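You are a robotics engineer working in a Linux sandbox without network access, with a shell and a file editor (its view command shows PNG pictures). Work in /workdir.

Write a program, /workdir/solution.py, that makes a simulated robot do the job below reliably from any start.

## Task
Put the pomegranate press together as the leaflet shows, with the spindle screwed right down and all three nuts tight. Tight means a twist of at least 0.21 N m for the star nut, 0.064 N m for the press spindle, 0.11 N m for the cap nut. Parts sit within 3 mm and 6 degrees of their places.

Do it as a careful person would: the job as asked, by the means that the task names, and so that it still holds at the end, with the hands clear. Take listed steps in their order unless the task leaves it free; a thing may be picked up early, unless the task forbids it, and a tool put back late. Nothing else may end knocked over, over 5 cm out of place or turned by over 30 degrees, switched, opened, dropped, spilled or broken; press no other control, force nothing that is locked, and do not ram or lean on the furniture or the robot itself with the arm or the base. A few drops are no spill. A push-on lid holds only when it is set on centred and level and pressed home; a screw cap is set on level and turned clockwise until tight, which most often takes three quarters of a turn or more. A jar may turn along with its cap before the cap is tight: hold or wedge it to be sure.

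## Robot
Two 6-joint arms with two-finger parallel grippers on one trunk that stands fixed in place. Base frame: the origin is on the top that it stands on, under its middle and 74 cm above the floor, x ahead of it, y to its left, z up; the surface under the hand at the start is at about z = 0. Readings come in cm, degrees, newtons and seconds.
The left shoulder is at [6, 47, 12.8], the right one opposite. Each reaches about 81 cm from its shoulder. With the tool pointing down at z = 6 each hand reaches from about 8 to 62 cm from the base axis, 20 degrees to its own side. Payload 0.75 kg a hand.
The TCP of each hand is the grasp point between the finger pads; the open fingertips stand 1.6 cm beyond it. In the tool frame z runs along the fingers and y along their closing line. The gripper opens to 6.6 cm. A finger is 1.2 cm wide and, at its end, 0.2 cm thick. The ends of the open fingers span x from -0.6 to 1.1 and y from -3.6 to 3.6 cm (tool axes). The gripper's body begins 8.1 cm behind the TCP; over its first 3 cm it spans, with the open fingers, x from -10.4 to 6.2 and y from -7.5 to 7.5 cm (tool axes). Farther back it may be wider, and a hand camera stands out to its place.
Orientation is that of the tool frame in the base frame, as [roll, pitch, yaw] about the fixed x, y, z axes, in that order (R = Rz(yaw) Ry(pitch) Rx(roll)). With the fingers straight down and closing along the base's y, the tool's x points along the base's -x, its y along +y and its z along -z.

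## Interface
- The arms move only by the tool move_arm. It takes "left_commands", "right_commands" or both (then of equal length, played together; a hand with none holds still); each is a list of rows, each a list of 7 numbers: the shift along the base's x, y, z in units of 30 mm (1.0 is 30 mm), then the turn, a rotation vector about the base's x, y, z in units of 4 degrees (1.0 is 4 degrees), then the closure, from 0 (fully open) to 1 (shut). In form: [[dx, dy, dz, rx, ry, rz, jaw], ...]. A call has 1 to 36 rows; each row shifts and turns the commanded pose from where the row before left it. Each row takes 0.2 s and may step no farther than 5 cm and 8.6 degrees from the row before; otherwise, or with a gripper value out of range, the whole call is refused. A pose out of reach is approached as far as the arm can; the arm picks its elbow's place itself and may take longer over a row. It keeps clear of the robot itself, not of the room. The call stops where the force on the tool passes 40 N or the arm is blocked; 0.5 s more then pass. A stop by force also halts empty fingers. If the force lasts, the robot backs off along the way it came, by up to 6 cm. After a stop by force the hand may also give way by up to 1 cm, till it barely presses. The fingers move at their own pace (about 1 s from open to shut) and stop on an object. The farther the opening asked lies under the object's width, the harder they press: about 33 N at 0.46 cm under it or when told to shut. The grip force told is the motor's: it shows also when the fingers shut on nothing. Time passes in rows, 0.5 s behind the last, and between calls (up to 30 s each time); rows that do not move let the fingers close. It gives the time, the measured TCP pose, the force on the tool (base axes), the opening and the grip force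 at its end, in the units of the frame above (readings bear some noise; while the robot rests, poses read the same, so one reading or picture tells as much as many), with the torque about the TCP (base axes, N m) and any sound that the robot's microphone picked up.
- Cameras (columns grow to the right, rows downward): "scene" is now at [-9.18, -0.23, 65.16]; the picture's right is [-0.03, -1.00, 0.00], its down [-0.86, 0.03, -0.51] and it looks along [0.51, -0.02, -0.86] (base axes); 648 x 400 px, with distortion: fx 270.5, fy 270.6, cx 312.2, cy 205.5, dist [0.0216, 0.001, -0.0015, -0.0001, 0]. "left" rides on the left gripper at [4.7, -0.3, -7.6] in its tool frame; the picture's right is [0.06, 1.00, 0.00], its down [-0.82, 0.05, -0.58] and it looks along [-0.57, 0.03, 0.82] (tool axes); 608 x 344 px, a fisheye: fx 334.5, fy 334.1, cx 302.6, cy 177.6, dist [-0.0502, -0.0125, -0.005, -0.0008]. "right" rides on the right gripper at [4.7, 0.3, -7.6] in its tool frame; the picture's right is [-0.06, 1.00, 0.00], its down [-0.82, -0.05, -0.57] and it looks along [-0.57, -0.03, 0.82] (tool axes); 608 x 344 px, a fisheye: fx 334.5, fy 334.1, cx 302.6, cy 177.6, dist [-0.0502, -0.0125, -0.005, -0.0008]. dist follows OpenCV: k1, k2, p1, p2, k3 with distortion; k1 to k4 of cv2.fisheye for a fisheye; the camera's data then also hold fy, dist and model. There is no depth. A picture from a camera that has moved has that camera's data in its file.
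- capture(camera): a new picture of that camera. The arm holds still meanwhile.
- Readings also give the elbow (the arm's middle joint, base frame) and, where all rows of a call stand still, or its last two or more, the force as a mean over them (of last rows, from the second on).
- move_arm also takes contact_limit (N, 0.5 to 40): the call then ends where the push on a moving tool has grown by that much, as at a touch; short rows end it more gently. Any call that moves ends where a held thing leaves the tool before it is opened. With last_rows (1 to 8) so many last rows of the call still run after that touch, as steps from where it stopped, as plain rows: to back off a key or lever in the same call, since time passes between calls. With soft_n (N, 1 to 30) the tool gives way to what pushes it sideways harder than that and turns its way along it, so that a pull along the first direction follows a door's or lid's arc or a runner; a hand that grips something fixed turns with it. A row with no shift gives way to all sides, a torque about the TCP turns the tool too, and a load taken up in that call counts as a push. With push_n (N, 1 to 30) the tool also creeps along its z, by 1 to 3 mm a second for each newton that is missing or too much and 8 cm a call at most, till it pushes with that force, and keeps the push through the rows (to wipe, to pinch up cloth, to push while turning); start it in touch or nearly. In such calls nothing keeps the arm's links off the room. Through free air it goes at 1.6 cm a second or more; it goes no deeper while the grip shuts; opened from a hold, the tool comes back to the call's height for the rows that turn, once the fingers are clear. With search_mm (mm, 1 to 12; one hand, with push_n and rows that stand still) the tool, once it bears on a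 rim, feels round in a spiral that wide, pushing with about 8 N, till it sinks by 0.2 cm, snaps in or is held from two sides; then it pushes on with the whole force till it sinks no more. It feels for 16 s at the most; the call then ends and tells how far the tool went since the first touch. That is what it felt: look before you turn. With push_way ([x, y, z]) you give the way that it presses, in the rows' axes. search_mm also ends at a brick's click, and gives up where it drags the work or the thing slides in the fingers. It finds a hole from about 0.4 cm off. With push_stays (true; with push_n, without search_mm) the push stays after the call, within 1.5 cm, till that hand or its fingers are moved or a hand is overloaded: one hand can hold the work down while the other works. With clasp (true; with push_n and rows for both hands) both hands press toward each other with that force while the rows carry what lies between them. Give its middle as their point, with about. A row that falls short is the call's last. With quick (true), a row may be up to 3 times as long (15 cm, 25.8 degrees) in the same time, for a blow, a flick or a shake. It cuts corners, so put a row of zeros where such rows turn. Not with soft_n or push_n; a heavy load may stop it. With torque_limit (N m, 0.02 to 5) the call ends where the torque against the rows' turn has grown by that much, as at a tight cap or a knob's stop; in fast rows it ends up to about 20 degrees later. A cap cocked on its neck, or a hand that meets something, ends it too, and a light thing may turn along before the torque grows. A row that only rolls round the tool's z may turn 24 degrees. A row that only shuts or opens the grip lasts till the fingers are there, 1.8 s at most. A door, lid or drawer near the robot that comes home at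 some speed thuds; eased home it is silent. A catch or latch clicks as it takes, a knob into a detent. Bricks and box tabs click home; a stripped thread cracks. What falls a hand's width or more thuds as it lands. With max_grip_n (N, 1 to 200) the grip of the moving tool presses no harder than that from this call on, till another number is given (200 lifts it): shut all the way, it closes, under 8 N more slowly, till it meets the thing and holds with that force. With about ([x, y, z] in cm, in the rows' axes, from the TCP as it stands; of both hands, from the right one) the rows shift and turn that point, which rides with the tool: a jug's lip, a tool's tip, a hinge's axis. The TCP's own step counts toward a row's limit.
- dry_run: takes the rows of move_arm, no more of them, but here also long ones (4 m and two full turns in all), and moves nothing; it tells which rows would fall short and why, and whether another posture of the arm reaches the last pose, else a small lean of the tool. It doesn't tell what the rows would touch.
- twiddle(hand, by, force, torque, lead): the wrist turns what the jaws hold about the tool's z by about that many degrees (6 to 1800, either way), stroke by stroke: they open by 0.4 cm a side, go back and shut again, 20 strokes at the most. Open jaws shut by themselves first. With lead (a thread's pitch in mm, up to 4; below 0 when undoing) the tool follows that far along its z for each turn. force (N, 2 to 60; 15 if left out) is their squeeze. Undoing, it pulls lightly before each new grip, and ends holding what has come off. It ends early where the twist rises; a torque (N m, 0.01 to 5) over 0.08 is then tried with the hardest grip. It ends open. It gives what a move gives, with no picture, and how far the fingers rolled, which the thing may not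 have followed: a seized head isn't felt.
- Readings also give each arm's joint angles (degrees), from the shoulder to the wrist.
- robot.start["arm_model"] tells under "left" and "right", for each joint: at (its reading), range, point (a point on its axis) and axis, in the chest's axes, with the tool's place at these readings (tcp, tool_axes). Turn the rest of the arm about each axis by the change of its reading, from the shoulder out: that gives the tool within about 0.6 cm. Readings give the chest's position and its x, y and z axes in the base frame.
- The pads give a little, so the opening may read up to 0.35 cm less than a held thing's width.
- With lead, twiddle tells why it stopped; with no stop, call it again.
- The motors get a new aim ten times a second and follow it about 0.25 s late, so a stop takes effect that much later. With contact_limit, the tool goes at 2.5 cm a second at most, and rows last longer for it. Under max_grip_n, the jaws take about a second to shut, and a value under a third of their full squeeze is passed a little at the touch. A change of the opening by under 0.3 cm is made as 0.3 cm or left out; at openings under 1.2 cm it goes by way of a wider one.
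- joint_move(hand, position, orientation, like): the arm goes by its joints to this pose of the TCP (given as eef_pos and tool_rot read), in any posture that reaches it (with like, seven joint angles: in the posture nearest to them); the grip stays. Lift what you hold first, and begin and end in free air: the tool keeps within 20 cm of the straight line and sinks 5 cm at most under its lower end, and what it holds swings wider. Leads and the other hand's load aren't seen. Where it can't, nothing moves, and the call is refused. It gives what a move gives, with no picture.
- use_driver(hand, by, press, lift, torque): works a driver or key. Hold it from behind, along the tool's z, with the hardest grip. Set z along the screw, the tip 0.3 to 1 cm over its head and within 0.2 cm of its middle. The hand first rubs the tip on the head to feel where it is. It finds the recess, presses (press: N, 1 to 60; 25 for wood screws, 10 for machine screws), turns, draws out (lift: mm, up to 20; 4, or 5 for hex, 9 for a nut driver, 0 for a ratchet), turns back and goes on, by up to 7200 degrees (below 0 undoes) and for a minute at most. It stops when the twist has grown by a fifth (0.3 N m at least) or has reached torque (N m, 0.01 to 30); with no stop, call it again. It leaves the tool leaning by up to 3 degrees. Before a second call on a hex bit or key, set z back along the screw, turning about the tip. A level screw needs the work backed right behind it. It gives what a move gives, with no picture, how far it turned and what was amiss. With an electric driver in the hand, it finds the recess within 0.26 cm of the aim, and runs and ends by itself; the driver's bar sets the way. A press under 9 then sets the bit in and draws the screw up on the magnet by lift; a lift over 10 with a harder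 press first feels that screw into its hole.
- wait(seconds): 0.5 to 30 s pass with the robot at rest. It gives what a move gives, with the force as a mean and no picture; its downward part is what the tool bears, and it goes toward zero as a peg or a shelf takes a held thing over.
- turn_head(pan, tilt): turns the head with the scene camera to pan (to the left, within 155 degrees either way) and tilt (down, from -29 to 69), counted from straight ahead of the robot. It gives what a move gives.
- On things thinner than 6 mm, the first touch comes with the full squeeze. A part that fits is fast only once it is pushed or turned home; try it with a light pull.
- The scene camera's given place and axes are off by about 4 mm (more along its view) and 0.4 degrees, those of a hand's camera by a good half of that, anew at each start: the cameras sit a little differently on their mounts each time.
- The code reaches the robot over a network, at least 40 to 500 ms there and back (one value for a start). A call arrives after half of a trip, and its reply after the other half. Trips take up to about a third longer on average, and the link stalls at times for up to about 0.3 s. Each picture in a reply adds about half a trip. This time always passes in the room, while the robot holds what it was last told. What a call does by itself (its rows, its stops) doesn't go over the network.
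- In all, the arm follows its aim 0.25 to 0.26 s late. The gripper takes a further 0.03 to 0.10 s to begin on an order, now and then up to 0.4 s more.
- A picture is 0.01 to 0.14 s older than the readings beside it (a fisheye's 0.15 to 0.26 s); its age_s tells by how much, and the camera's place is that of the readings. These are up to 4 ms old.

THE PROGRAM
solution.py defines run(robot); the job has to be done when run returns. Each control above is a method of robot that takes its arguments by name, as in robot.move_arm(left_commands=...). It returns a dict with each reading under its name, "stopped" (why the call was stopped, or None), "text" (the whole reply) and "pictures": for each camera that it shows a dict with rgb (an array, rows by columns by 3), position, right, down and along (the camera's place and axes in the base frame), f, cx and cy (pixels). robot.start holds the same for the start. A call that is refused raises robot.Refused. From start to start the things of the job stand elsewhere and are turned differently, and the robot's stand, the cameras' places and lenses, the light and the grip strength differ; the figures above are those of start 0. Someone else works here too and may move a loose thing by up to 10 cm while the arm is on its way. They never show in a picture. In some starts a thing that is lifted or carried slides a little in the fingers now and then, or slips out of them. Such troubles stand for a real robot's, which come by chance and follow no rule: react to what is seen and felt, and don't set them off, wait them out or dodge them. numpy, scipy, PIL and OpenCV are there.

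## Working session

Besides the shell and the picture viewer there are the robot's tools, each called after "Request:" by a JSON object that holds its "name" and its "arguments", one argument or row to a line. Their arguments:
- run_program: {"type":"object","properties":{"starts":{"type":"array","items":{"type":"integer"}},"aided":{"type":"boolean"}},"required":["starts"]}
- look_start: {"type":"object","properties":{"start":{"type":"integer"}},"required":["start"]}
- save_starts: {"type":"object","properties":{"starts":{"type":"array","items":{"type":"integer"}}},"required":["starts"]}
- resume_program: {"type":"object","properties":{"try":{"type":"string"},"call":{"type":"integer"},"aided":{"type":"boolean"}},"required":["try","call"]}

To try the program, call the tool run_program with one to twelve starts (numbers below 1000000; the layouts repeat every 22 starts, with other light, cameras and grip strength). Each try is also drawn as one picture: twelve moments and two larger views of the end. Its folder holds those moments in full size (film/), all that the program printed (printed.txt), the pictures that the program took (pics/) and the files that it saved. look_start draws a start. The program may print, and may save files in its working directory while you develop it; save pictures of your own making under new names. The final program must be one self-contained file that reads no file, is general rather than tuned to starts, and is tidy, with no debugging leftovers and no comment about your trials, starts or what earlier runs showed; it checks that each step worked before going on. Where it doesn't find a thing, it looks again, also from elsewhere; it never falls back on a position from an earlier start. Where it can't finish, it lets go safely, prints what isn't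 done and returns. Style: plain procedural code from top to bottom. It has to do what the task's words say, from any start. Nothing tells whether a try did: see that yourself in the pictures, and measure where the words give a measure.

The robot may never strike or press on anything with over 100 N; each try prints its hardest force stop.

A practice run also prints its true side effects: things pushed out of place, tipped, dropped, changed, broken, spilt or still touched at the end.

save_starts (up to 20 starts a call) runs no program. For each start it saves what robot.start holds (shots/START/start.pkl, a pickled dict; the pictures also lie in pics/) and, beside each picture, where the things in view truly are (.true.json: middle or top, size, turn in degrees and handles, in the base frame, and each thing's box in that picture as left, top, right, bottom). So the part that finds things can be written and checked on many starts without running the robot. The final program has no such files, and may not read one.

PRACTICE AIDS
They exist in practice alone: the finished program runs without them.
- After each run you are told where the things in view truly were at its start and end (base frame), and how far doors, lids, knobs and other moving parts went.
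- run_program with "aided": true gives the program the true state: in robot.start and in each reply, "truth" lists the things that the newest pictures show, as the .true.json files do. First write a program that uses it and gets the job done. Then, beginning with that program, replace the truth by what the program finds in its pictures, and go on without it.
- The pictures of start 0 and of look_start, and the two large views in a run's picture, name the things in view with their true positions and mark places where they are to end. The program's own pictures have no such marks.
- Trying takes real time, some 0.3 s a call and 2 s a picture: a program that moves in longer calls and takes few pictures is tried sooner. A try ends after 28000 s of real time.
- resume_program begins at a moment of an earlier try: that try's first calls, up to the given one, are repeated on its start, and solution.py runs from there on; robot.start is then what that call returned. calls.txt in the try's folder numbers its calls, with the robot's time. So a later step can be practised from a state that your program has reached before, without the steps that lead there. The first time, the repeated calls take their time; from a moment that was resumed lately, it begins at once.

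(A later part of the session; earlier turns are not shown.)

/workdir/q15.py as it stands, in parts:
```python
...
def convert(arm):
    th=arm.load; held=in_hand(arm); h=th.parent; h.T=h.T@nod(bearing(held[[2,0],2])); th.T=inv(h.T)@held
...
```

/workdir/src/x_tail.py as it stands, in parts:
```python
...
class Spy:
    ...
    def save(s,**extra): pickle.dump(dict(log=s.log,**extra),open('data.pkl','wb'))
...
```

View /tmp/s1.png

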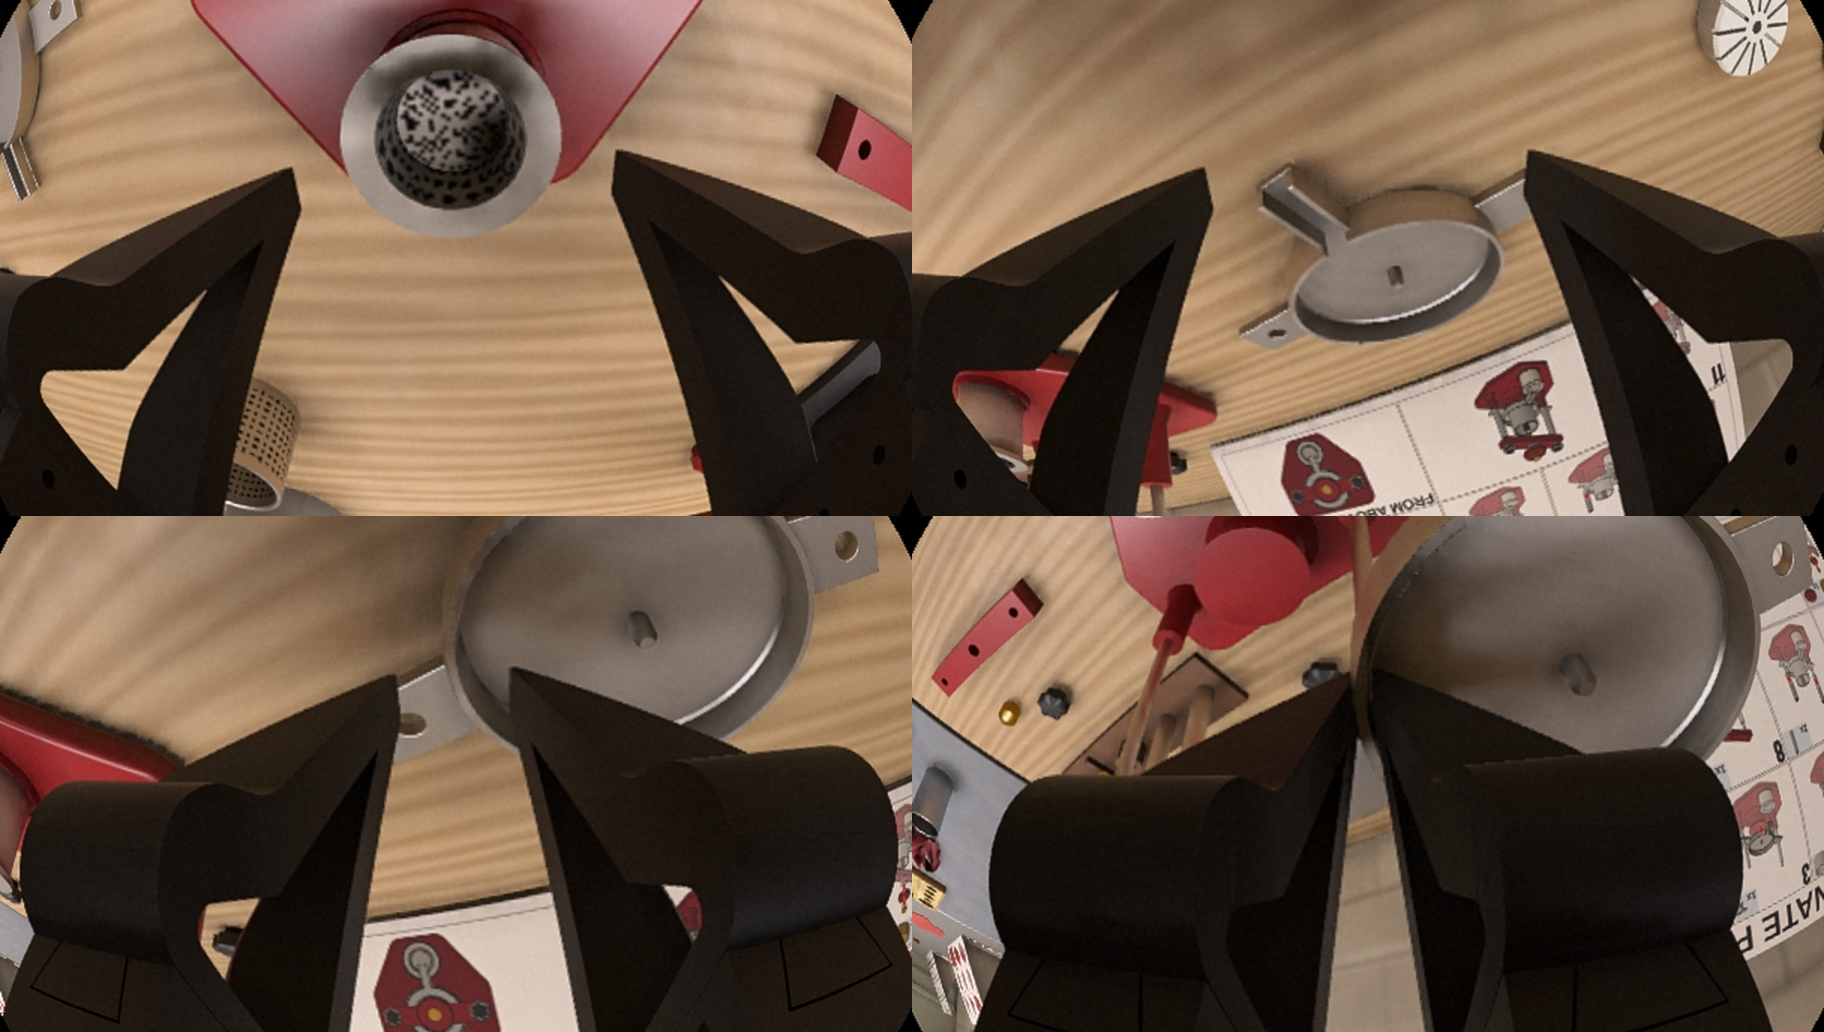

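```bash
cd /workdir; python - <<'E'
from PIL import Image, ImageDraw
ims=[Image.open(f'runs/074_start1041/film/{n}.png').convert('RGB') for n in ('06_353s','07_477s')]
print(ims[0].size)
w,h=ims[0].size
S=Image.new('RGB',(2*w,h))
for i,im in enumerate(ims): S.paste(im,(i*w,0))
S.save('/tmp/s1.png')
def sheet(run, names, out, cols=3, scale=1.0):
    ims=[Image.open(f'runs/{run}/pics/{n}.png').convert('RGB').resize((608,344)) for n in names]
    W,H=608,344
    S=Image.new('RGB',(W*cols,H*((len(ims)+cols-1)//cols)))
    for i,(im,n) in enumerate(zip(ims,names)):
        ImageDraw.Draw(im).text((5,5),n,fill=(255,255,0))
        S.paste(im,((i%cols)*W,(i//cols)*H))
    S.save(out)
import glob,os
names=sorted(os.path.basename(p)[:-4] for p in glob.glob('runs/074_start1039/pics/*.png'))
names=[n for n in names if int(n[:3])>=310]
print(names)
sheet('074_start1039',names[:12],'/tmp/s2.png')
E
cat runs/074_start1041/pics/197_right.json | head -40; cat src/i_find.py | sed -n 1,260p
```

```text
(640, 400)
['315_right', '316_right', '319_right', '322_right', '325_right', '336_scene', '338_scene', '341_right', '344_scene', '346_right', '348_right', '351_scene', '353_scene', '355_scene', '357_scene', '359_scene', '361_scene', '363_scene', '365_scene']
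{"position": [32.54, -18.2, 26.27], "right": [0.5473, 0.8368, 0.014], "down": [0.57, -0.385, 0.7259], "along": [0.6128, -0.3893, -0.6877], "f": 334.5, "cx": 302.6, "cy": 177.6, "fy": 334.1, "dist": [-0.0502, -0.0125, -0.005, -0.0008], "model": "fisheye", "age_s": 0.205}from h_look import *
from scipy.ndimage import binary_fill_holes, maximum_filter
# ---------------------------------------------------------------- finding things on the table

CELL = 0.3
TABLE = np.stack(np.meshgrid(np.arange(-4, 74, CELL), np.arange(-75, 52, CELL), [0.0], indexing="ij"), -1)[:, :, 0]


def look(colour, level, turns=(0,), rest=np.eye(4), least=0.19, sure=0.19, perch=0.0):
    """colour: (low, high) of brightness, redness and yellowness against the table's; level: the height of the outline;
    rest: how it lies; least: the score that counts as a find; sure: the match that bears it out from close by;
    perch: the height of things that it may lie on."""
    return Record(low=np.array(colour[0]), high=np.array(colour[1]), level=level, turns=turns, rest=rest, least=least,
                  sure=sure, perch=perch)


RED = (-1.6, 0.3, -0.5), (0.3, 1.4, -0.1)
STEEL = (-1.2, -0.25, -0.35), (0.7, -0.08, -0.12)
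PALE = (-0.5, -0.25, -0.35), (0.7, -0.06, -0.08)
SHINY = (-1.2, -0.25, -0.4), (1.0, -0.05, -0.08)
WHITE = (0.12, -0.25, -0.35), (0.9, -0.08, -0.12)
DARK = (-1.8, -0.25, -0.4), (-0.45, -0.04, -0.08)
BROWN = (-1.3, 0.06, -0.08), (-0.45, 0.25, 0.15)
SHADED = (-1.1, -0.08, -0.12), (-0.4, 0.05, 0.1)
GOLD = (-1.2, -0.05, 0.22), (0.7, 0.4, 2.0)
WOOD = (-0.5, -0.04, -0.06), (0.4, 0.05, 0.12)
ALL_ROUND = range(0, 360, 15)
LYING_SPINDLE = pose((0, 0, 1.3)) @ nod(90) @ pose((0, 0, -5))
LOOKS = {
    "base": look(RED, 1.3, ALL_ROUND),
    "leaflet": look(PALE, 0, (-4, 4), least=0.1),
    "rack": look(BROWN, 0.8, ALL_ROUND),
    "bar": look(RED, 1.3, range(0, 180, 10), sure=0.28),
    "pan": look(STEEL, 0.8, ALL_ROUND),
    "grip": look(RED, 1.0),
    "basket": look(SHADED, 5.5),
    "disc": look(WHITE, 1.0, sure=0.28),
    "plunger": look(DARK, 0.45),
    "catcher": look(STEEL, 2.0, sure=0.23),
    "cup": look(PALE, 4.0, sure=0.23),
    "star": look(DARK, 1.2, sure=0.23),
    "cap": look(GOLD, 0.9, sure=0.23),
    "spindle": look(SHINY, 1.3, rest=LYING_SPINDLE, least=0.12),
    "washer": look(GOLD, 0.2, sure=0.23, perch=1.5),
    "tube": look(SHINY, 0.8, range(0, 180, 15), pose((0, 0, 0.8)) @ nod(90) @ pose((0, 0, -4.55))),
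}
LARGE = ("base", "leaflet", "rack", "bar", "pan")
LOW = 2.0
TIPS_TO = {"cup": 90, "catcher": 56, "basket": 90, "plunger": 110, "washer": 90, "star": 42, "cap": 90}
ANY_TURN = {"star": (-20, 0, 20), "grip": range(-40, 41, 10), "spindle": (-30, 0, 30)}


def raw_tints(view):
    """Brightness, redness and yellowness as logarithms: of each pixel, and of points all over the table's plane."""
    r, g, b = np.moveaxis(np.log(view.light) / GAMMA, -1, 0)
    raw, pixels = np.stack([g, r - g, g - b], -1), pixels_of(view, TABLE[::3, ::3])
    return raw, sample(raw, pixels[in_picture(view.lens, pixels)])


def wood_tints(picture):
    """How a camera shows the wooden table: the commonest tints of about that kind in a picture of it."""
    _, some = raw_tints(make_view(picture, frame(camera_pose(picture))))
    alike = np.all(np.abs(some[::23, None] - some) < (0.3, 0.05, 0.06), axis=-1)
    likely = np.exp(-0.5 * norm((some[::23] - (4.9, 0.23, 0.36)) / (0.6, 0.2, 0.18)) ** 2)
    return np.median(some[alike[np.argmax(alike.sum(1) * likely)]], 0)


def tints(view):
    """The tints of each pixel against those of the table."""
    if not hasattr(view, "tints"):
        raw, some = raw_tints(view)
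        wood = some[np.all(np.abs(some - view.wood) < (0.7, 0.11, 0.14), axis=1)]
        wood = wood[wood[:, 0] > np.median(wood[:, 0]) - 0.25] if len(wood) else view.wood[None]
        view.tints = (raw - np.median(wood, 0)).astype(np.float32)
        for _ in range(2):
            bare = likeness(view, *WOOD)[::4, ::4, None]
            drift = blurred(view.tints[::4, ::4] * bare, 6) / (blurred(bare, 6)[..., None] + 0.05)
            view.tints -= cv2.resize(drift, tuple(view.lens.size))
    return view.tints


def likeness(view, low, high):
    """From 0 to 1, how well each pixel lies within these tints."""
    beyond = np.maximum(np.maximum(low - tints(view), tints(view) - high), 0) / (0.12, 0.04, 0.05)
    return np.exp(-0.5 * (beyond ** 2).sum(-1)).astype(np.float32)


def shows(view, pixels):
    return in_picture(view.lens, pixels, 0) & (True if view.mask is None else sample(view.mask, pixels) < 0.5)


def from_above(view, image, level):
    """An image of this view as seen from above at one height."""
    pixels = pixels_of(view, TABLE + UP * level)
    return sample(image, pixels) * shows(view, pixels)


def on_floor(view, pixels):
    """The points of the table's plane that these pixels show."""
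    camera = world(view.camera)
    rays = pixel_rays(view.lens, pixels) @ camera[:3, :3].T
    return (camera[:3, 3] + rays * camera[2, 3] / np.maximum(-rays[:, 2:], 0.01)).reshape(pixels.shape[:-1] + (3,))


def table_edge(view):
    """Where the wooden table ends on the right."""
    wood = from_above(view, likeness(view, *WOOD), 0)[(TABLE[:, 0, 0] > 26) & (TABLE[:, 0, 0] < 66)]
    return float(TABLE[0, np.argmax(wood.mean(0) > 0.4), 1])


def wall_foot(view, edge):
    """How far ahead the table and the counter beside it meet the wall."""
    ground = lattice((65, 80), (edge - 14, edge + 20), (0, 0), 0.25).reshape(-1, 61, 3)
    strip = blurred(sample(tints(view), pixels_of(view, ground)), 2)
    change = np.abs(np.gradient(strip[..., 1:], axis=1)).sum(-1)
    return float(ground[0, np.argmax(np.minimum(change, 0.025).mean(0)), 0])


def middle_of(shape, T):
    corners = apply(T, shape.corners)
    return (corners.max(0) + corners.min(0)) / 2


def outline_filter(shape, T):
    """Weights that reward a colour within the shape's outline from above and punish it just outside."""
    half = int(norm(apply(T, shape.corners)[:, :2]).max() / CELL) + 6
    x, y = np.mgrid[-half:half + 1, -half:half + 1] * CELL
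    eye, back = UP * 900, inv(T)
    rays = (np.stack([x, y, 0 * x], -1).reshape(-1, 3) - eye) @ T[:3, :3]
    inside = binary_fill_holes(first_hit(shape, apply(back, eye), rays).reshape(x.shape) < 9)
    around = maximum_filter(inside, 9) & ~maximum_filter(inside, 3)
    return (inside / inside.sum() - 0.8 * around / around.sum()).astype(np.float32)


def coloured_places(job, view, kind, hidden):
    """Poses at which the view has a patch with the colour and the outline of this kind of thing, the best first."""
    spec = LOOKS[kind]
    like, open_ = likeness(view, spec.low, spec.high), 1 - hidden.astype(np.float32)
    guessed = blurred(like * open_, 2) / (blurred(open_, 2) + 0.05)
    image = from_above(view, np.where(hidden, guessed, like), spec.level)
    weights = outline_filter(SHAPES[kind], spec.rest)
    centre, size = ((len(weights) - 1) / 2,) * 2, weights.shape
    scores = np.array([cv2.filter2D(image, -1, cv2.warpAffine(weights, cv2.getRotationMatrix2D(centre, turn, 1), size),
                                    borderType=cv2.BORDER_CONSTANT) for turn in spec.turns])
    on_table = (TABLE[..., 1] > job.edge - 1) & (TABLE[..., 0] < job.wall - 3)
    peaks = np.argwhere((scores == maximum_filter(scores, (3, 11, 11), mode="wrap")) & (scores > 0.15) & on_table)
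    peaks = sorted(map(tuple, peaks), key=lambda peak: -scores[peak])[:40]
    return [flat(*TABLE[i, j], spec.turns[k]) @ spec.rest for k, i, j in peaks]


def match_on_table(view, thing, T, solids, radius, turns=(0,)):
    """Slides and turns a thing from the pose T till it fits the view. Gives the match and the pose."""
    turn = 0 if thing.kind in ROUND and tilt_of(T) < 20 else 10
    leeway = (0.4, 3, 3) if thing.fallen else (0.1, 0.3, 0.3)
    spot = frame(pose(middle_of(thing.shape, T)), (radius, radius, *leeway, turn))
    body = frame(inv(spot.T) @ T, parent=spot, shape=thing.shape)
    body.name = thing.name  #DBG
    return search(view, spot, [body], solids, radius, turns), world(body)


def resting(shape, T, xy, height=0.0):
    """The shape turned like T, with its middle over xy and its lowest point at this height."""
    return shifted(T, np.r_[xy - middle_of(shape, T)[:2], height - apply(T, shape.corners)[:, 2].min()])


def is_level(thing, T):
    return min(tilt_of(T), tilt_of(T @ inv(LOOKS[thing.kind].rest))) < 4


def fallen_poses(view, thing, T, solids, radius):
    """Matches and poses for a fallen part, the best first. It may lie on something, lean on it or have tipped."""
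    shape, spec, xy = thing.shape, LOOKS[thing.kind], middle_of(thing.shape, T)[:2]
    turns, below = ANY_TURN.get(thing.kind, spec.turns), heights_round(T, shape, solids)
    found = [match_on_table(view, thing, resting(shape, spec.rest, xy, height), solids, radius, turns)
             for height in {0.0, max(below[below < LOW])}]
    level = spin(yaw_of(best_of(found)[1] @ inv(spec.rest))) @ spec.rest
    poses = [(spin(way) @ nod(tilt) @ spin(-way) @ level, ANY_TURN.get(thing.kind, (0,)))
             for way in range(0, 360, 60) for tilt in (10, 22) if below.any()]
    poses += [(nod(TIPS_TO[thing.kind]), ALL_ROUND)] if thing.kind in TIPS_TO else []
    found += [match_on_table(view, thing, resting(shape, T, xy), solids, radius, turns) for T, turns in poses]
    found.append(match_on_table(view, thing, T, solids, radius))
    return sorted([(match * (1 if is_level(thing, T) else 0.85), T) for match, T in found], key=lambda fit: -fit[0])


def silhouette(view, solids, pixels):
    """How far off the solids are met behind these pixels; inf where none is."""
    camera = world(view.camera)
    rays, depth = pixel_rays(view.lens, pixels) @ camera[:3, :3].T, np.full(len(pixels), np.inf)
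    for solid in solids:
        back = inv(world(solid))
        depth = np.minimum(depth, first_hit(solid.shape, apply(back, camera[:3, 3]), rays @ back[:3, :3].T))
    return depth


def hidden_by(view, solids):
    """The pixels that show these solids."""
    pixels = np.stack(np.meshgrid(*(np.arange(0.5, size, 2) for size in view.lens.size)), -1)
    met = silhouette(view, solids, pixels.reshape(-1, 2)).reshape(pixels.shape[:2]) < np.inf
    return np.kron(met, np.ones((2, 2), bool))


def robot_solids():
    return [frame(pose((x, y, 0)), shape=turned([(r + 1, 0), (r + 1, min(top, 20)), (0, min(top, 20))], []))
            for x, y, r, top in ROBOT_POSTS]


def colour_match(view, kind, T, solids, edge):
    """From 0 to 1, how well a thing at T has its own colour within its outline and bare table around it.

    A standing tube mirrors its surroundings and has no colour of its own."""
    if kind == "tube" and tilt_of(T) < 20:
        return 0.9
    corners = pixels_of(view, apply(T, SHAPES[kind].corners))
    low, high = corners.min(0), corners.max(0)
    step = max(0.7, np.sqrt(np.prod(high - low)) / 40)
    grid = np.stack(np.meshgrid(*(np.arange(a - 7 * step, b + 7 * step, step) for a, b in zip(low, high))), -1)
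    own, others = (silhouette(view, bodies, grid.reshape(-1, 2)).reshape(grid.shape[:2])
                   for bodies in ([frame(T, shape=SHAPES[kind])], solids))
    inside, shown = binary_fill_holes(own < np.inf), shows(view, grid)
    around = maximum_filter(inside, 13) & ~maximum_filter(inside, 5) & shown & (others == np.inf)
    around &= on_floor(view, grid)[..., 1] > edge + 1
    seen = inside & shown & (others >= own)
    coloured = sample(likeness(view, LOOKS[kind].low, LOOKS[kind].high), grid)[seen].sum()
    coloured /= max(seen.sum(), 0.5 * inside.sum(), 1)
    bare = (sample(likeness(view, *WOOD), grid)[around].sum() + 8) / (around.sum() + 10)
    return float(coloured * bare)


def is_loose(thing):
    return thing.parent is None


def height_under(T, shape, others):
    """The height of the other things at the middle of a shape at T."""
    x, y, _ = middle_of(shape, T)
    posts = [post for other in others for post in posts_of(other)]
    return max([top for px, py, radius, top in posts if np.hypot(x - px, y - py) < radius] + [0])


def heights_round(T, shape, others):
    """The heights of the table and of the other things within a shape's span round its place."""
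    middle = middle_of(shape, T)
    span = norm(apply(T, shape.corners)[:, :2] - middle[:2]).max() + 1
    posts = np.array([(*middle[:2], 0, 0)] + [post for other in others for post in posts_of(other)])
    return posts[norm(posts[:, :2] - middle[:2]) - posts[:, 2] < span, 3]


def round_axis(radius, heights, angles=(0,)):
    """Places along an axis, across it and toward the eye."""
    return [(z, radius * np.sin(angle), radius * np.cos(angle)) for z in heights for angle in angles]


FLUTES = round_axis(1.3, np.linspace(-0.75, 0.7, 4), np.linspace(-0.75, 0.75, 6))
BESIDE_FLUTES = (round_axis(1.3, (-1.35, 1.35), (-0.75, -0.55, 0.55, 0.75))
                 + round_axis(1.75, (-0.6, 0.5), (-1.57, 1.57)))
SHAFT = round_axis(0.5, np.linspace(-4.65, -1.25, 9), (-0.4, 0.4))
BESIDE_SHAFT = round_axis(0.95, np.linspace(-4.5, -1.7, 4), (-1.57, 1.57)) + round_axis(0, (-5.5, -5.7, -5.9))
HEAD, BEYOND_HEAD = round_axis(0.25, (1.4, 1.9, 2.5, 2.9)), round_axis(0.3, (3.7, 4.1, 4.5))
```

View /tmp/s2.png

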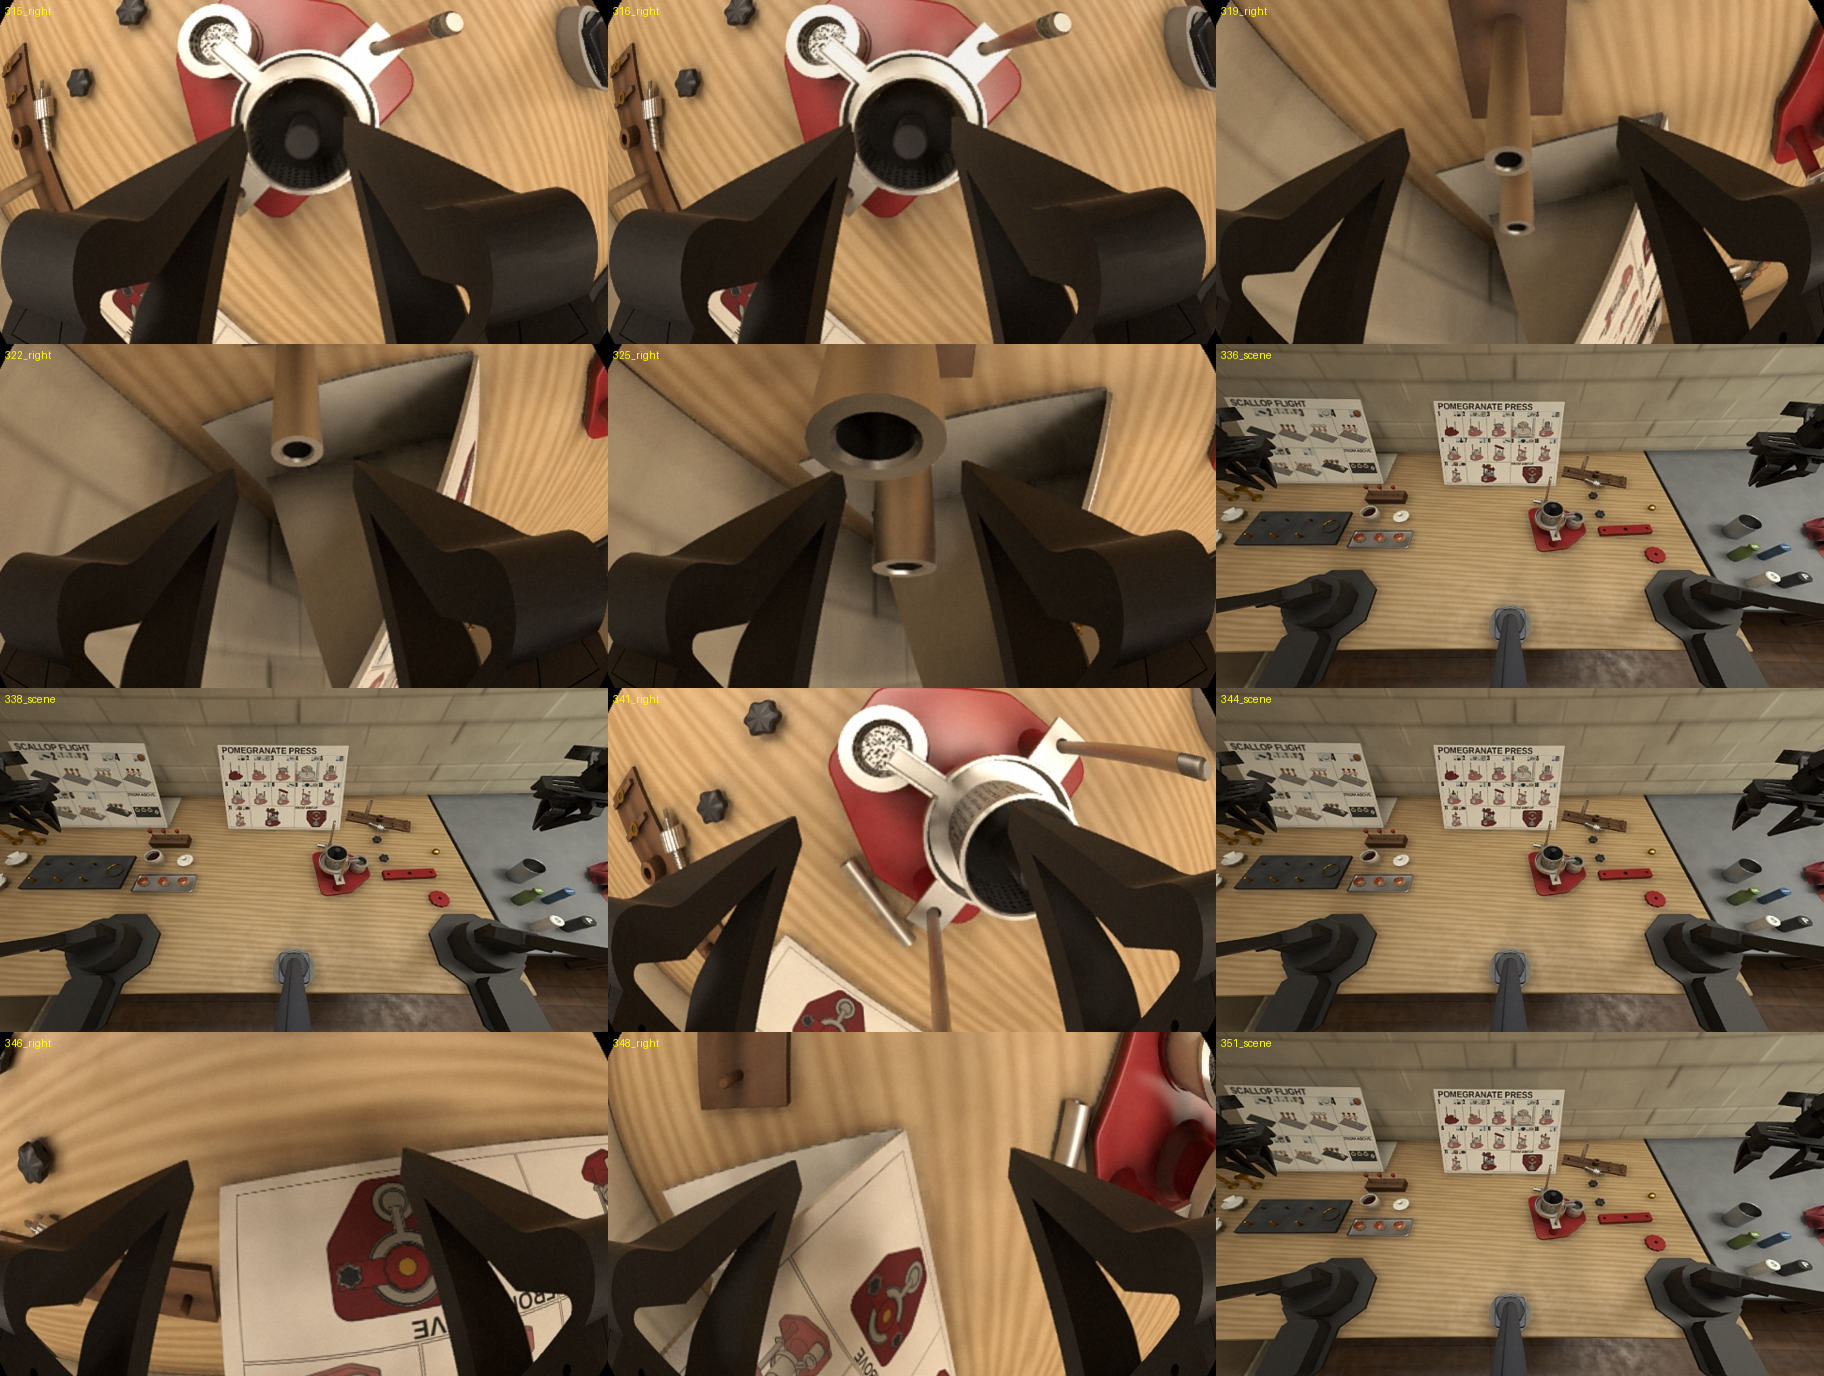

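```bash
cd /workdir; sed -n 300,491p src/i_find.py; cat src/f_room.py
```

```text
        on_rack = np.all(np.abs(apply(inv(rack.T), places[:, :3])[:, :2] + (0.5, 0)) < (12.4, 3.4), axis=1) & rack.seen
        places[:, 2] = 1.3 + BOARD * on_rack
        batches = np.array_split(places, len(places) // 8000 + 1)
        scores = np.concatenate([spindle_scores(view, batch) for batch in batches])
        places = places[np.argsort(-scores)[:keep], None] + near * step
    x, y, z, heading = places[0, 0]
    return float(scores.max()), flat(x, y, z - 1.3, heading) @ LYING_SPINDLE


def lying_spindle(job, view, thing, solids):
    """Looks for the lying spindle wherever the table right under the camera is in plain view."""
    spots, eye = TABLE[::2, ::2].reshape(-1, 3), world(view.camera)[:3, 3]
    keep = (spots[:, 1] > job.edge) & (norm(spots - eye) < min(38, 1.35 * eye[2]))
    for x, y, radius, *_ in ROBOT_POSTS + [(*place[:2], 1.5) for place in thing.not_at]:
        keep &= norm(spots[:, :2] - (x, y)) > radius + 1
    pixels = pixels_of(view, spots[keep, None] + np.c_[circle(1.6, 6), np.full(6, 1.7)])
    plain = shows(view, pixels) & (sample(hidden_by(view, solids + robot_solids()).astype(np.float32), pixels) < 0.5)
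    return spot_spindle(job, view, spots[keep][plain.all(1)]) if plain.all(1).any() else (0.0, thing.T)


def sightings(job, view, thing, solids, hidden):
    """Where the view may show the thing, as (score, pose), the likeliest first."""
    spec, rack, found, poses = LOOKS[thing.kind], job.things["rack"], [], []
    if thing.fallen:
        hidden = hidden_by(view, [other for other in solids if other is not rack and other is not thing.holder])
    if thing.kind == "spindle":
        score, T = lying_spindle(job, view, thing, [other for other in solids if other is not rack])
        found += [(score / 3, T)] * (score > 0.42)
    else:
        poses = [(T, height_under(T, thing.shape, solids)) for T in coloured_places(job, view, thing.kind, hidden)]
        poses = [raised(T, height) for T, height in poses if height <= (LOW if thing.fallen else spec.perch)][:7]
    racked = [rack.T @ pose(place) for place in RACK_PLACES.get(thing.kind, []) if rack.seen]
    poses += [T for T in racked if not height_under(T, thing.shape, [other for other in solids if other is not rack])]
    poses += [thing.T] * (thing.seen and thing.measured and thing.kind != "spindle")
    turns = (-5, 5) if len(spec.turns) > 1 else ANY_TURN.get(thing.kind, (0,))
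    for rank, T in enumerate(poses):
        if thing.fallen and rank < 3:
            match, T = fallen_poses(view, thing, T, solids, 1.5)[0]
        else:
            match, T = match_on_table(view, thing, T, solids, 9 if thing.kind == "leaflet" else 1.2, turns)
        if not any(norm((middle_of(thing.shape, T) - place)[:2]) < 1.2 for place in thing.not_at):
            homes = [job.things["base"]] * (thing.fallen or not racked) + [rack] * bool(racked)
            far = min(norm(T[:3, 3] - home.T[:3, 3]) / 65 * home.seen for home in homes) * (thing.kind not in LARGE)
            found.append((match * colour_match(view, thing.kind, T, solids, job.edge) / (1 + 2 * far ** 4), T))
    return sorted(found, key=lambda sighting: -sighting[0])


def stock_rack(job):
    """Puts the tubes and washers that have not left the rack on their places there."""
    rack = job.things["rack"]
    for kind in ("tube", "washer"):
        for number, place in enumerate(RACK_PLACES[kind], 1):
            thing = job.things[f"{kind} {number}"]
            if thing.racked:
                thing.T, thing.seen = rack.T @ pose(place), rack.seen


def note_place(thing, T):
    """Takes over where a thing is seen. A place measured from close by yields only to one it may be moved to."""
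    if not (thing.seen and thing.measured) or 2.5 < norm((T - thing.T)[:2, 3]) < 12:
        thing.T, thing.seen, thing.measured = T, True, False


def assign(job, view, things):
    """Gives each of these things the sighting that suits all of them best, if there is one."""
    solids = [other for other in job.things.values() if other.seen and not any(other is thing for thing in things)]
    hidden = hidden_by(view, solids)
    places, options = [], {}
    for row, thing in enumerate(things):
        spec = LOOKS[thing.kind]
        for score, T in sightings(job, view, thing, solids, hidden)[::-1]:
            ray = unit(np.r_[middle_of(thing.shape, T)[:2], spec.level] - world(view.camera)[:3, 3])
            column = next((k for k, place in enumerate(places) if norm(place - ray) < 0.028), len(places))
            places[column:column + 1] = [ray]
            if score > spec.least:
                options[row, column] = score * (1.5 if thing.seen and norm((T - thing.T)[:2, 3]) < 2 else 1), T
    job.scores = {things[r].name: round(s, 2) for (r, c), (s, _) in sorted(options.items(), key=lambda o: o[1][0])}  #DBG
    worth = np.zeros((len(things), len(places) + len(things)))
    for key, (score, _) in options.items():
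        worth[key] = score
    for key in zip(*linear_sum_assignment(-worth)):
        if key in options:
            note_place(things[key[0]], options[key][1])


def map_clutter(job, view):
    """Posts over all that is neither bare table nor a known thing, as high as the head's view allows it to be."""
    known = [thing for thing in job.things.values() if thing.seen] + robot_solids()
    strange = (likeness(view, *WOOD) < 0.1) & ~maximum_filter(binary_fill_holes(hidden_by(view, known)), 9)
    strange = cv2.morphologyEx(strange.astype(np.float32), cv2.MORPH_OPEN, np.ones((3, 3)))
    ground = lattice((0, 70), (job.edge + 3, 58), (0, 0), 1.5)
    filled = np.array([sample(strange, pixels_of(view, ground + UP * z)) > 0.4 for z in range(27)])
    heights = np.cumprod(filled, axis=0).sum(0)
    job.clutter = [(x, y, 1.1, top if top > 24 else min(top + 1, 9)) for (x, y, _), top in zip(ground, heights) if top]
    job.clutter += [(x, job.edge - 17, 6, 14) for x in range(14, 75, 6)]


def head_view(job, pan=0):
    command(job, "turn_head", pan=pan, tilt=56)
    picture = job.robot.capture(camera="scene")["pictures"]["scene"]
    return make_view(picture, frame(shifted(camera_pose(picture), job.head_shift)), job.wood["scene"])


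def follow_base(job, view, radius, turns):
    """Finds the base, with the parts on it, near its last place. Gives the match."""
    base = job.things["base"]
    base.prior, base.sigma = base.T, np.array([radius, radius, 0.1, 0.3, 0.3, 10])
    match = search(view, base, with_parts(job, base), [], radius, turns)
    base.T, base.sigma = flat(*base.T[:2, 3], 0, yaw_of(base.T)), np.zeros(6)
    return match


def survey(job, view):
    """Finds what is on the table in a picture of the head's camera."""
    solids, job.edge = [], table_edge(view)
    job.wall = wall_foot(view, job.edge) - 1
    for kind in LARGE:
        thing = job.things[kind]
        if kind == "base" and thing.seen:
            follow_base(job, view, 11, range(-24, 25, 6))
        elif is_loose(thing) and not (kind == "leaflet" and thing.seen):
            for score, T in sightings(job, view, thing, solids, hidden_by(view, solids))[:1]:
                if score > LOOKS[kind].least:
                    note_place(thing, T)
        if is_loose(thing) and thing.seen:
            solids += with_parts(job, thing)
    stock_rack(job)
    assign(job, view, [thing for thing in job.things.values()
                       if is_loose(thing) and not thing.racked and thing.kind not in LARGE + ("spindle",)])
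    map_clutter(job, view)


def lose_sight(thing):
    thing.not_at.append(middle_of(thing.shape, thing.T))
    thing.seen, thing.racked = False, thing.racked and len(thing.not_at) < 2
    return Trouble(f"the {thing.name} is not where it was seen")


def is_lying_spindle(thing):
    return thing.kind == "spindle" and thing.seen and tilt_of(thing.T) > 45


def measure_spindle(job, arm, thing):
    """Looks straight down on the lying spindle, and on the rack if that is near. Faint finds count if they agree."""
    rack, middle = job.things["rack"], middle_of(thing.shape, thing.T)
    finds = [(0.5, thing.T)] * thing.measured
    for distance, side in ((16, 0), (20, 50), (14, -50)):
        steep = tool_pose(middle, bearing(middle - SHOULDER[arm.side]) + side, -30)
        bring_camera(job, arm, middle, distance, steep, lean_cost=1.0)
        view = hand_view(job, arm)
        if rack.seen and norm(middle - rack.T[:3, 3]) < 14:
            match, T = match_on_table(view, rack, rack.T, [], 1.5, (-2, 2))
            print('  rack', round(match, 2), as_six(inv(rack.T) @ T))  #DBG
            rack.T = flat(*T[:2, 3], 0, yaw_of(T)) if match > 0.3 else rack.T
            stock_rack(job)
        score, T = spot_spindle(job, view, middle + lattice((-4, 4), (-4, 4), (0, 0), 0.5))
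        print('  spindle', round(score, 2), middle_of(thing.shape, T), round(bearing(T[:3, 2])))  #DBG
        support = [other for other, U in finds if norm(as_six(inv(T) @ U) / np.repeat((0.7, 12), 3)) < 1]
        if score > 0.53 or score + max(support, default=0) > 0.79:
            thing.T, thing.measured = T, True
            return
        finds.append((score, T))
    raise lose_sight(thing)


def looking_arm(job, point):
    """The arm for a look at this point, with its fingers and the other arm out of the way."""
    arm, other = (job.arms[side] for side in ("left", "right")[::1 if point[1] > 12 else -1])
    park(job, other)
    set_gap(job, arm, FULL_GAP)
    return arm


def sweep(job, things, count):
    """Looks for things with the hands' cameras, first round the places where they are likeliest."""
    spots = [*lattice((6, 60), (job.edge + 8, 8), (0, 0), 14), *lattice((20, 60), (20, 34), (0, 0), 14)]
    spots += [thing.T[:3, 3] * (1, 1, 0) for thing in things if not thing.seen and thing.T[0, 3] < job.wall]
    for _ in range(count):
        lost = [thing for thing in things if not thing.seen]
        if not lost or not spots:
            break
        likeliest = lost[0].T[:3, 3] if lost[0].T[0, 3] < job.wall else job.things["rack"].T[:3, 3] + (3, 8, 0)
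        spot = spots.pop(int(np.argmin(norm(np.array(spots) - likeliest))))
        try:
            arm = looking_arm(job, spot)
            bring_camera(job, arm, spot, 27, tool_pose(spot, bearing(spot - SHOULDER[arm.side]), -15))
            assign(job, hand_view(job, arm), lost)
            print('  sweep', [thing.name for thing in lost], job.scores)  #DBG
            for thing in filter(is_lying_spindle, lost):
                measure_spindle(job, arm, thing)
        except Trouble:
            continue
from c_arm import *
from d_fit import *
from e_parts import *
# ---------------------------------------------------------------- keeping clear of things

ROBOT_POSTS = [(0, 0, 6.5, 4), (-2, 0, 5, 70), (6, 47, 11.3, 15), (6, -47, 11.3, 15), (6, 47, 8, 18), (6, -47, 8, 18),
               (-8, 47, 10, 8), (-8, -47, 10, 8)]
CRUISE = 8.0


def lattice(x, y, z, step):
    axes = [np.linspace(a, b, int(np.ceil(abs(b - a) / step)) + 1) for a, b in (x, y, z)]
    return np.stack(np.meshgrid(*axes), -1).reshape(-1, 3)


def balls(points, radius):
    """Rows of x, y, z, the reach sideways and the reach downward."""
    return np.c_[points, np.full((len(points), 2), radius)]


HAND_BODY = np.vstack([balls(lattice((-2, 2), (-6.5, 6.5), (-10.5, -9.1), 1.7), 1.1),
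                       balls(lattice((-9, -3), (-1, 1), (-14, -10.9), 2.0), 1.5),
                       balls(lattice((3.6, 5.4), (-0.5, 0.5), (-9, -7.4), 1.0), 1.1),
                       balls(lattice((0, 0), (0, 0), (-21, -13), 2.7), 4.0)])
FINGER = balls(np.vstack([lattice((0.02 - 0.36 * back, 0.95 + 0.2 * back), (0.12, 0.12 + 0.43 * min(back, 7)),
                                  (1.55 - back, 1.55 - back), 0.5 + 0.15 * back)
                          for back in (0, 0.6, 1.3, 2.1, 3, 4, 5.2, 6.5, 8)]), 0.15)


def hand_balls(gap):
    finger = FINGER + (0, gap / 2, 0, 0, 0)
    return np.vstack([HAND_BODY, finger, finger * (1, -1, 1, 1, 1)])


def balls_along(T, distances, radius):
    return balls(apply(T, np.outer(distances, UP)), radius)


def link_balls(side, q):
    upper, fore, _ = arm_links(side, q)
    return np.r_[balls_along(upper, (12, 18, 24, 30.6), 3.6), balls_along(fore, (6, 12, 18, 24, 30), 3.6)]


def posts_of(thing):
    """Upright cylinders (x, y, radius, top) that enclose the thing."""
    T = world(thing)
    if tilt_of(T) < 20:
        return [(*apply(T, (x, y, top))[:2], radius, T[2, 3] + top) for x, y, radius, top in thing.shape.posts]
    return [(x, y, max(r0, r1), z + max(r0, r1)) for _, _, r0, z0, r1, z1 in thing.shape.skins if z1 > z0
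            for x, y, z in apply(T, np.outer(np.linspace(z0 + 0.3, z1 - 0.3, int(z1 - z0) + 2), UP))]


def with_parts(job, holder):
    return [holder] + [thing for thing in job.things.values() if thing.parent is holder]


def in_hand(arm):
    return inv(arm.hand.T) @ world(arm.load)


def load_balls(thing, held):
    if tilt_of(world(thing)) > 20:
        return balls(apply(held, thing.shape.corners), 0.3)
    return np.array([(*apply(held, (x, y, 0)), radius, 0.1) for x, y, radius, _ in thing.shape.posts])


def surroundings(job, arm, ignore=(), gap=None, load=True):
    """What the arm has to keep clear of, and the hand with whatever it carries."""
    carried = [other.load for other in job.arms.values()]
    posts = ROBOT_POSTS + [post for thing in job.things.values() if thing.seen
                           and not any(thing is other for other in [*ignore, *carried]) for post in posts_of(thing)]
    other = job.arms["left" if arm.side == "right" else "right"]
    hand = hand_balls(arm.gap if gap is None else gap)
    if load and arm.load is not None:
        hand = np.r_[hand, load_balls(arm.load, in_hand(arm))]
    other_arm = np.r_[link_balls(other.side, other.q), balls_along(hand_pose(other), (-2, -9, -16), 8)]
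    return Record(posts=np.array(posts + job.clutter), leaflet=job.things["leaflet"], wall=job.wall, hand=hand,
                  side=arm.side, other=other_arm)


def clearance(room, T, floor=-9.0):
    """The least distance between the arm, with its tool at T, and its surroundings or a floor at this height."""
    q = inverse(room.side, T)
    if q is None:
        return -9.0
    moving = np.r_[np.c_[apply(T, room.hand[:, :3]), room.hand[:, 3:]], link_balls(room.side, q)[4:]]
    x, y, z, radius, drop = moving.T
    low = z - drop
    posts = room.posts[room.posts[:, 3] > low.min() - 6]
    posts = posts[norm(posts[:, :2] - T[:2, 3]) - posts[:, 2] < norm(moving[:, :2] - T[:2, 3]).max() + 8]
    gaps = np.maximum(np.hypot(x[:, None] - posts[:, 0], y[:, None] - posts[:, 1]) - posts[:, 2] - radius[:, None],
                      low[:, None] - posts[:, 3])
    deep, aside, _ = apply(inv(room.leaflet.T), moving[:, :3]).T
    leaflet = np.max([0.5 * z - 0.866 * deep, np.abs(aside) - LEAFLET[1], z - LEAFLET[2]], axis=0) - radius
    coarse = moving[radius > 1]
    arms = norm(coarse[:, None, :3] - room.other[:, :3]) - coarse[:, 3:4] - room.other[:, 3] - 2
    return float(min(gaps.min(initial=10.0), leaflet.min(), (room.wall - x - radius).min(), low.min() - floor,
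                     low[drop > 1].min() - 0.5, arms.min()))


def joint_path(a, b):
    steps = max(np.abs(b - a) / (3, 3, 3, 6, 5, 6.5))
    return list(np.linspace(a, b, int(np.ceil(steps)) + 1)[1:])


def line_path(arm, start, goal, step=1.0):
    """Motor angles along a straight line of the tool, or None where the arm can't follow it."""
    turn = rotvec(goal @ inv(start))
    count = max(1, int(np.ceil(max(norm(goal[:3, 3] - start[:3, 3]) / step, norm(turn) / 4))))
    path = [motor_angles(arm, pose(start[:3, 3] + (goal - start)[:3, 3] * t, rot(turn * t) @ start[:3, :3]))
            for t in np.arange(1, count + 1) / count]
    if any(q is None for q in path) or not within_limits(path[-1]) or np.abs(np.diff(path, axis=0)).max(initial=0) > 40:
        return None
    return path


def is_free(arm, room, path, margin):
    order = sorted(range(len(path)), key=lambda k: k % 4)
    return all(clearance(room, true_pose(arm, path[k]), CRUISE - margin) > margin for k in order)


def ways_out(arm, room, T, margin, squeeze=False):
    """Short paths from T up into free air, each a list of motor angles that begins at T.

    They come no closer to anything than T is; with squeeze they may, short of touching."""
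    first = motor_angles(arm, T)
    inward = unit((SHOULDER[arm.side] - T[:3, 3]) * (1, 1, 0))
    ways = [[first]] if is_free(arm, room, [first], margin) else []
    usual = [(0, direction) for direction in (UP, -T[:3, 2], unit(UP + 0.5 * inward), unit(UP + 1.5 * inward))]
    for lift, direction in usual + [(lift, unit((*xy, 1.2))) for lift in (3, 9) for xy in circle(1, 6)]:
        if lift and len(ways) > 2:
            break
        way, least, kept = [first], clearance(room, T), -6
        for distance in np.arange(1.5, 27, 1.5):
            step = shifted(T, UP * min(distance, lift) + direction * max(distance - lift, 0))
            q = motor_angles(arm, step)
            room_left = clearance(room, step) if within_limits(q, -1.5) else -9
            if room_left < min(0 if squeeze else margin, least - 0.15):
                break
            way, least = way + [q], max(least, room_left)
            if distance >= kept + 6 and is_free(arm, room, [q], margin):
                ways.append(way)
                kept = distance
    return sorted(ways, key=len)


def detours(a, b):
    """Pairs of postures by way of which an arm can get from a to b: over things, or round in front of the trunk."""
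    high = [[np.array([q[0], shoulder, elbow, 0, pitch, q[5]]) for q in (a, b)]
            for shoulder, elbow, pitch in ((-15, 85, 105), (-30, 90, 100), (0, 70, 90))]
    return high + [[q * (share, 1, 1, 1, 1, 1) for q in (a, b)] for share in (0.88, 0.75)]


def plan(arm, room, goal, margin=1.8, squeeze=False):
    """Motor angles that take the tool to the goal without touching anything, or None."""
    if not within_limits(motor_angles(arm, goal)):
        return None
    outs, ins = ways_out(arm, room, hand_pose(arm), margin, squeeze), ways_out(arm, room, goal, margin)
    pairs = sorted(((a, b) for a in outs for b in ins), key=lambda pair: len(pair[0]) + len(pair[1]))
    for out, back in pairs[:30] + pairs[30::3]:
        middle = joint_path(out[-1], back[-1])
        if is_free(arm, room, middle, margin):
            return out[1:] + middle + back[-2::-1]
    for out, back in pairs[::-7][:8]:
        for first, second in detours(out[-1], back[-1]):
            middle = joint_path(out[-1], first) + joint_path(first, second) + joint_path(second, back[-1])
            if is_free(arm, room, middle, margin):
                return out[1:] + middle + back[-2::-1]
    return None
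```

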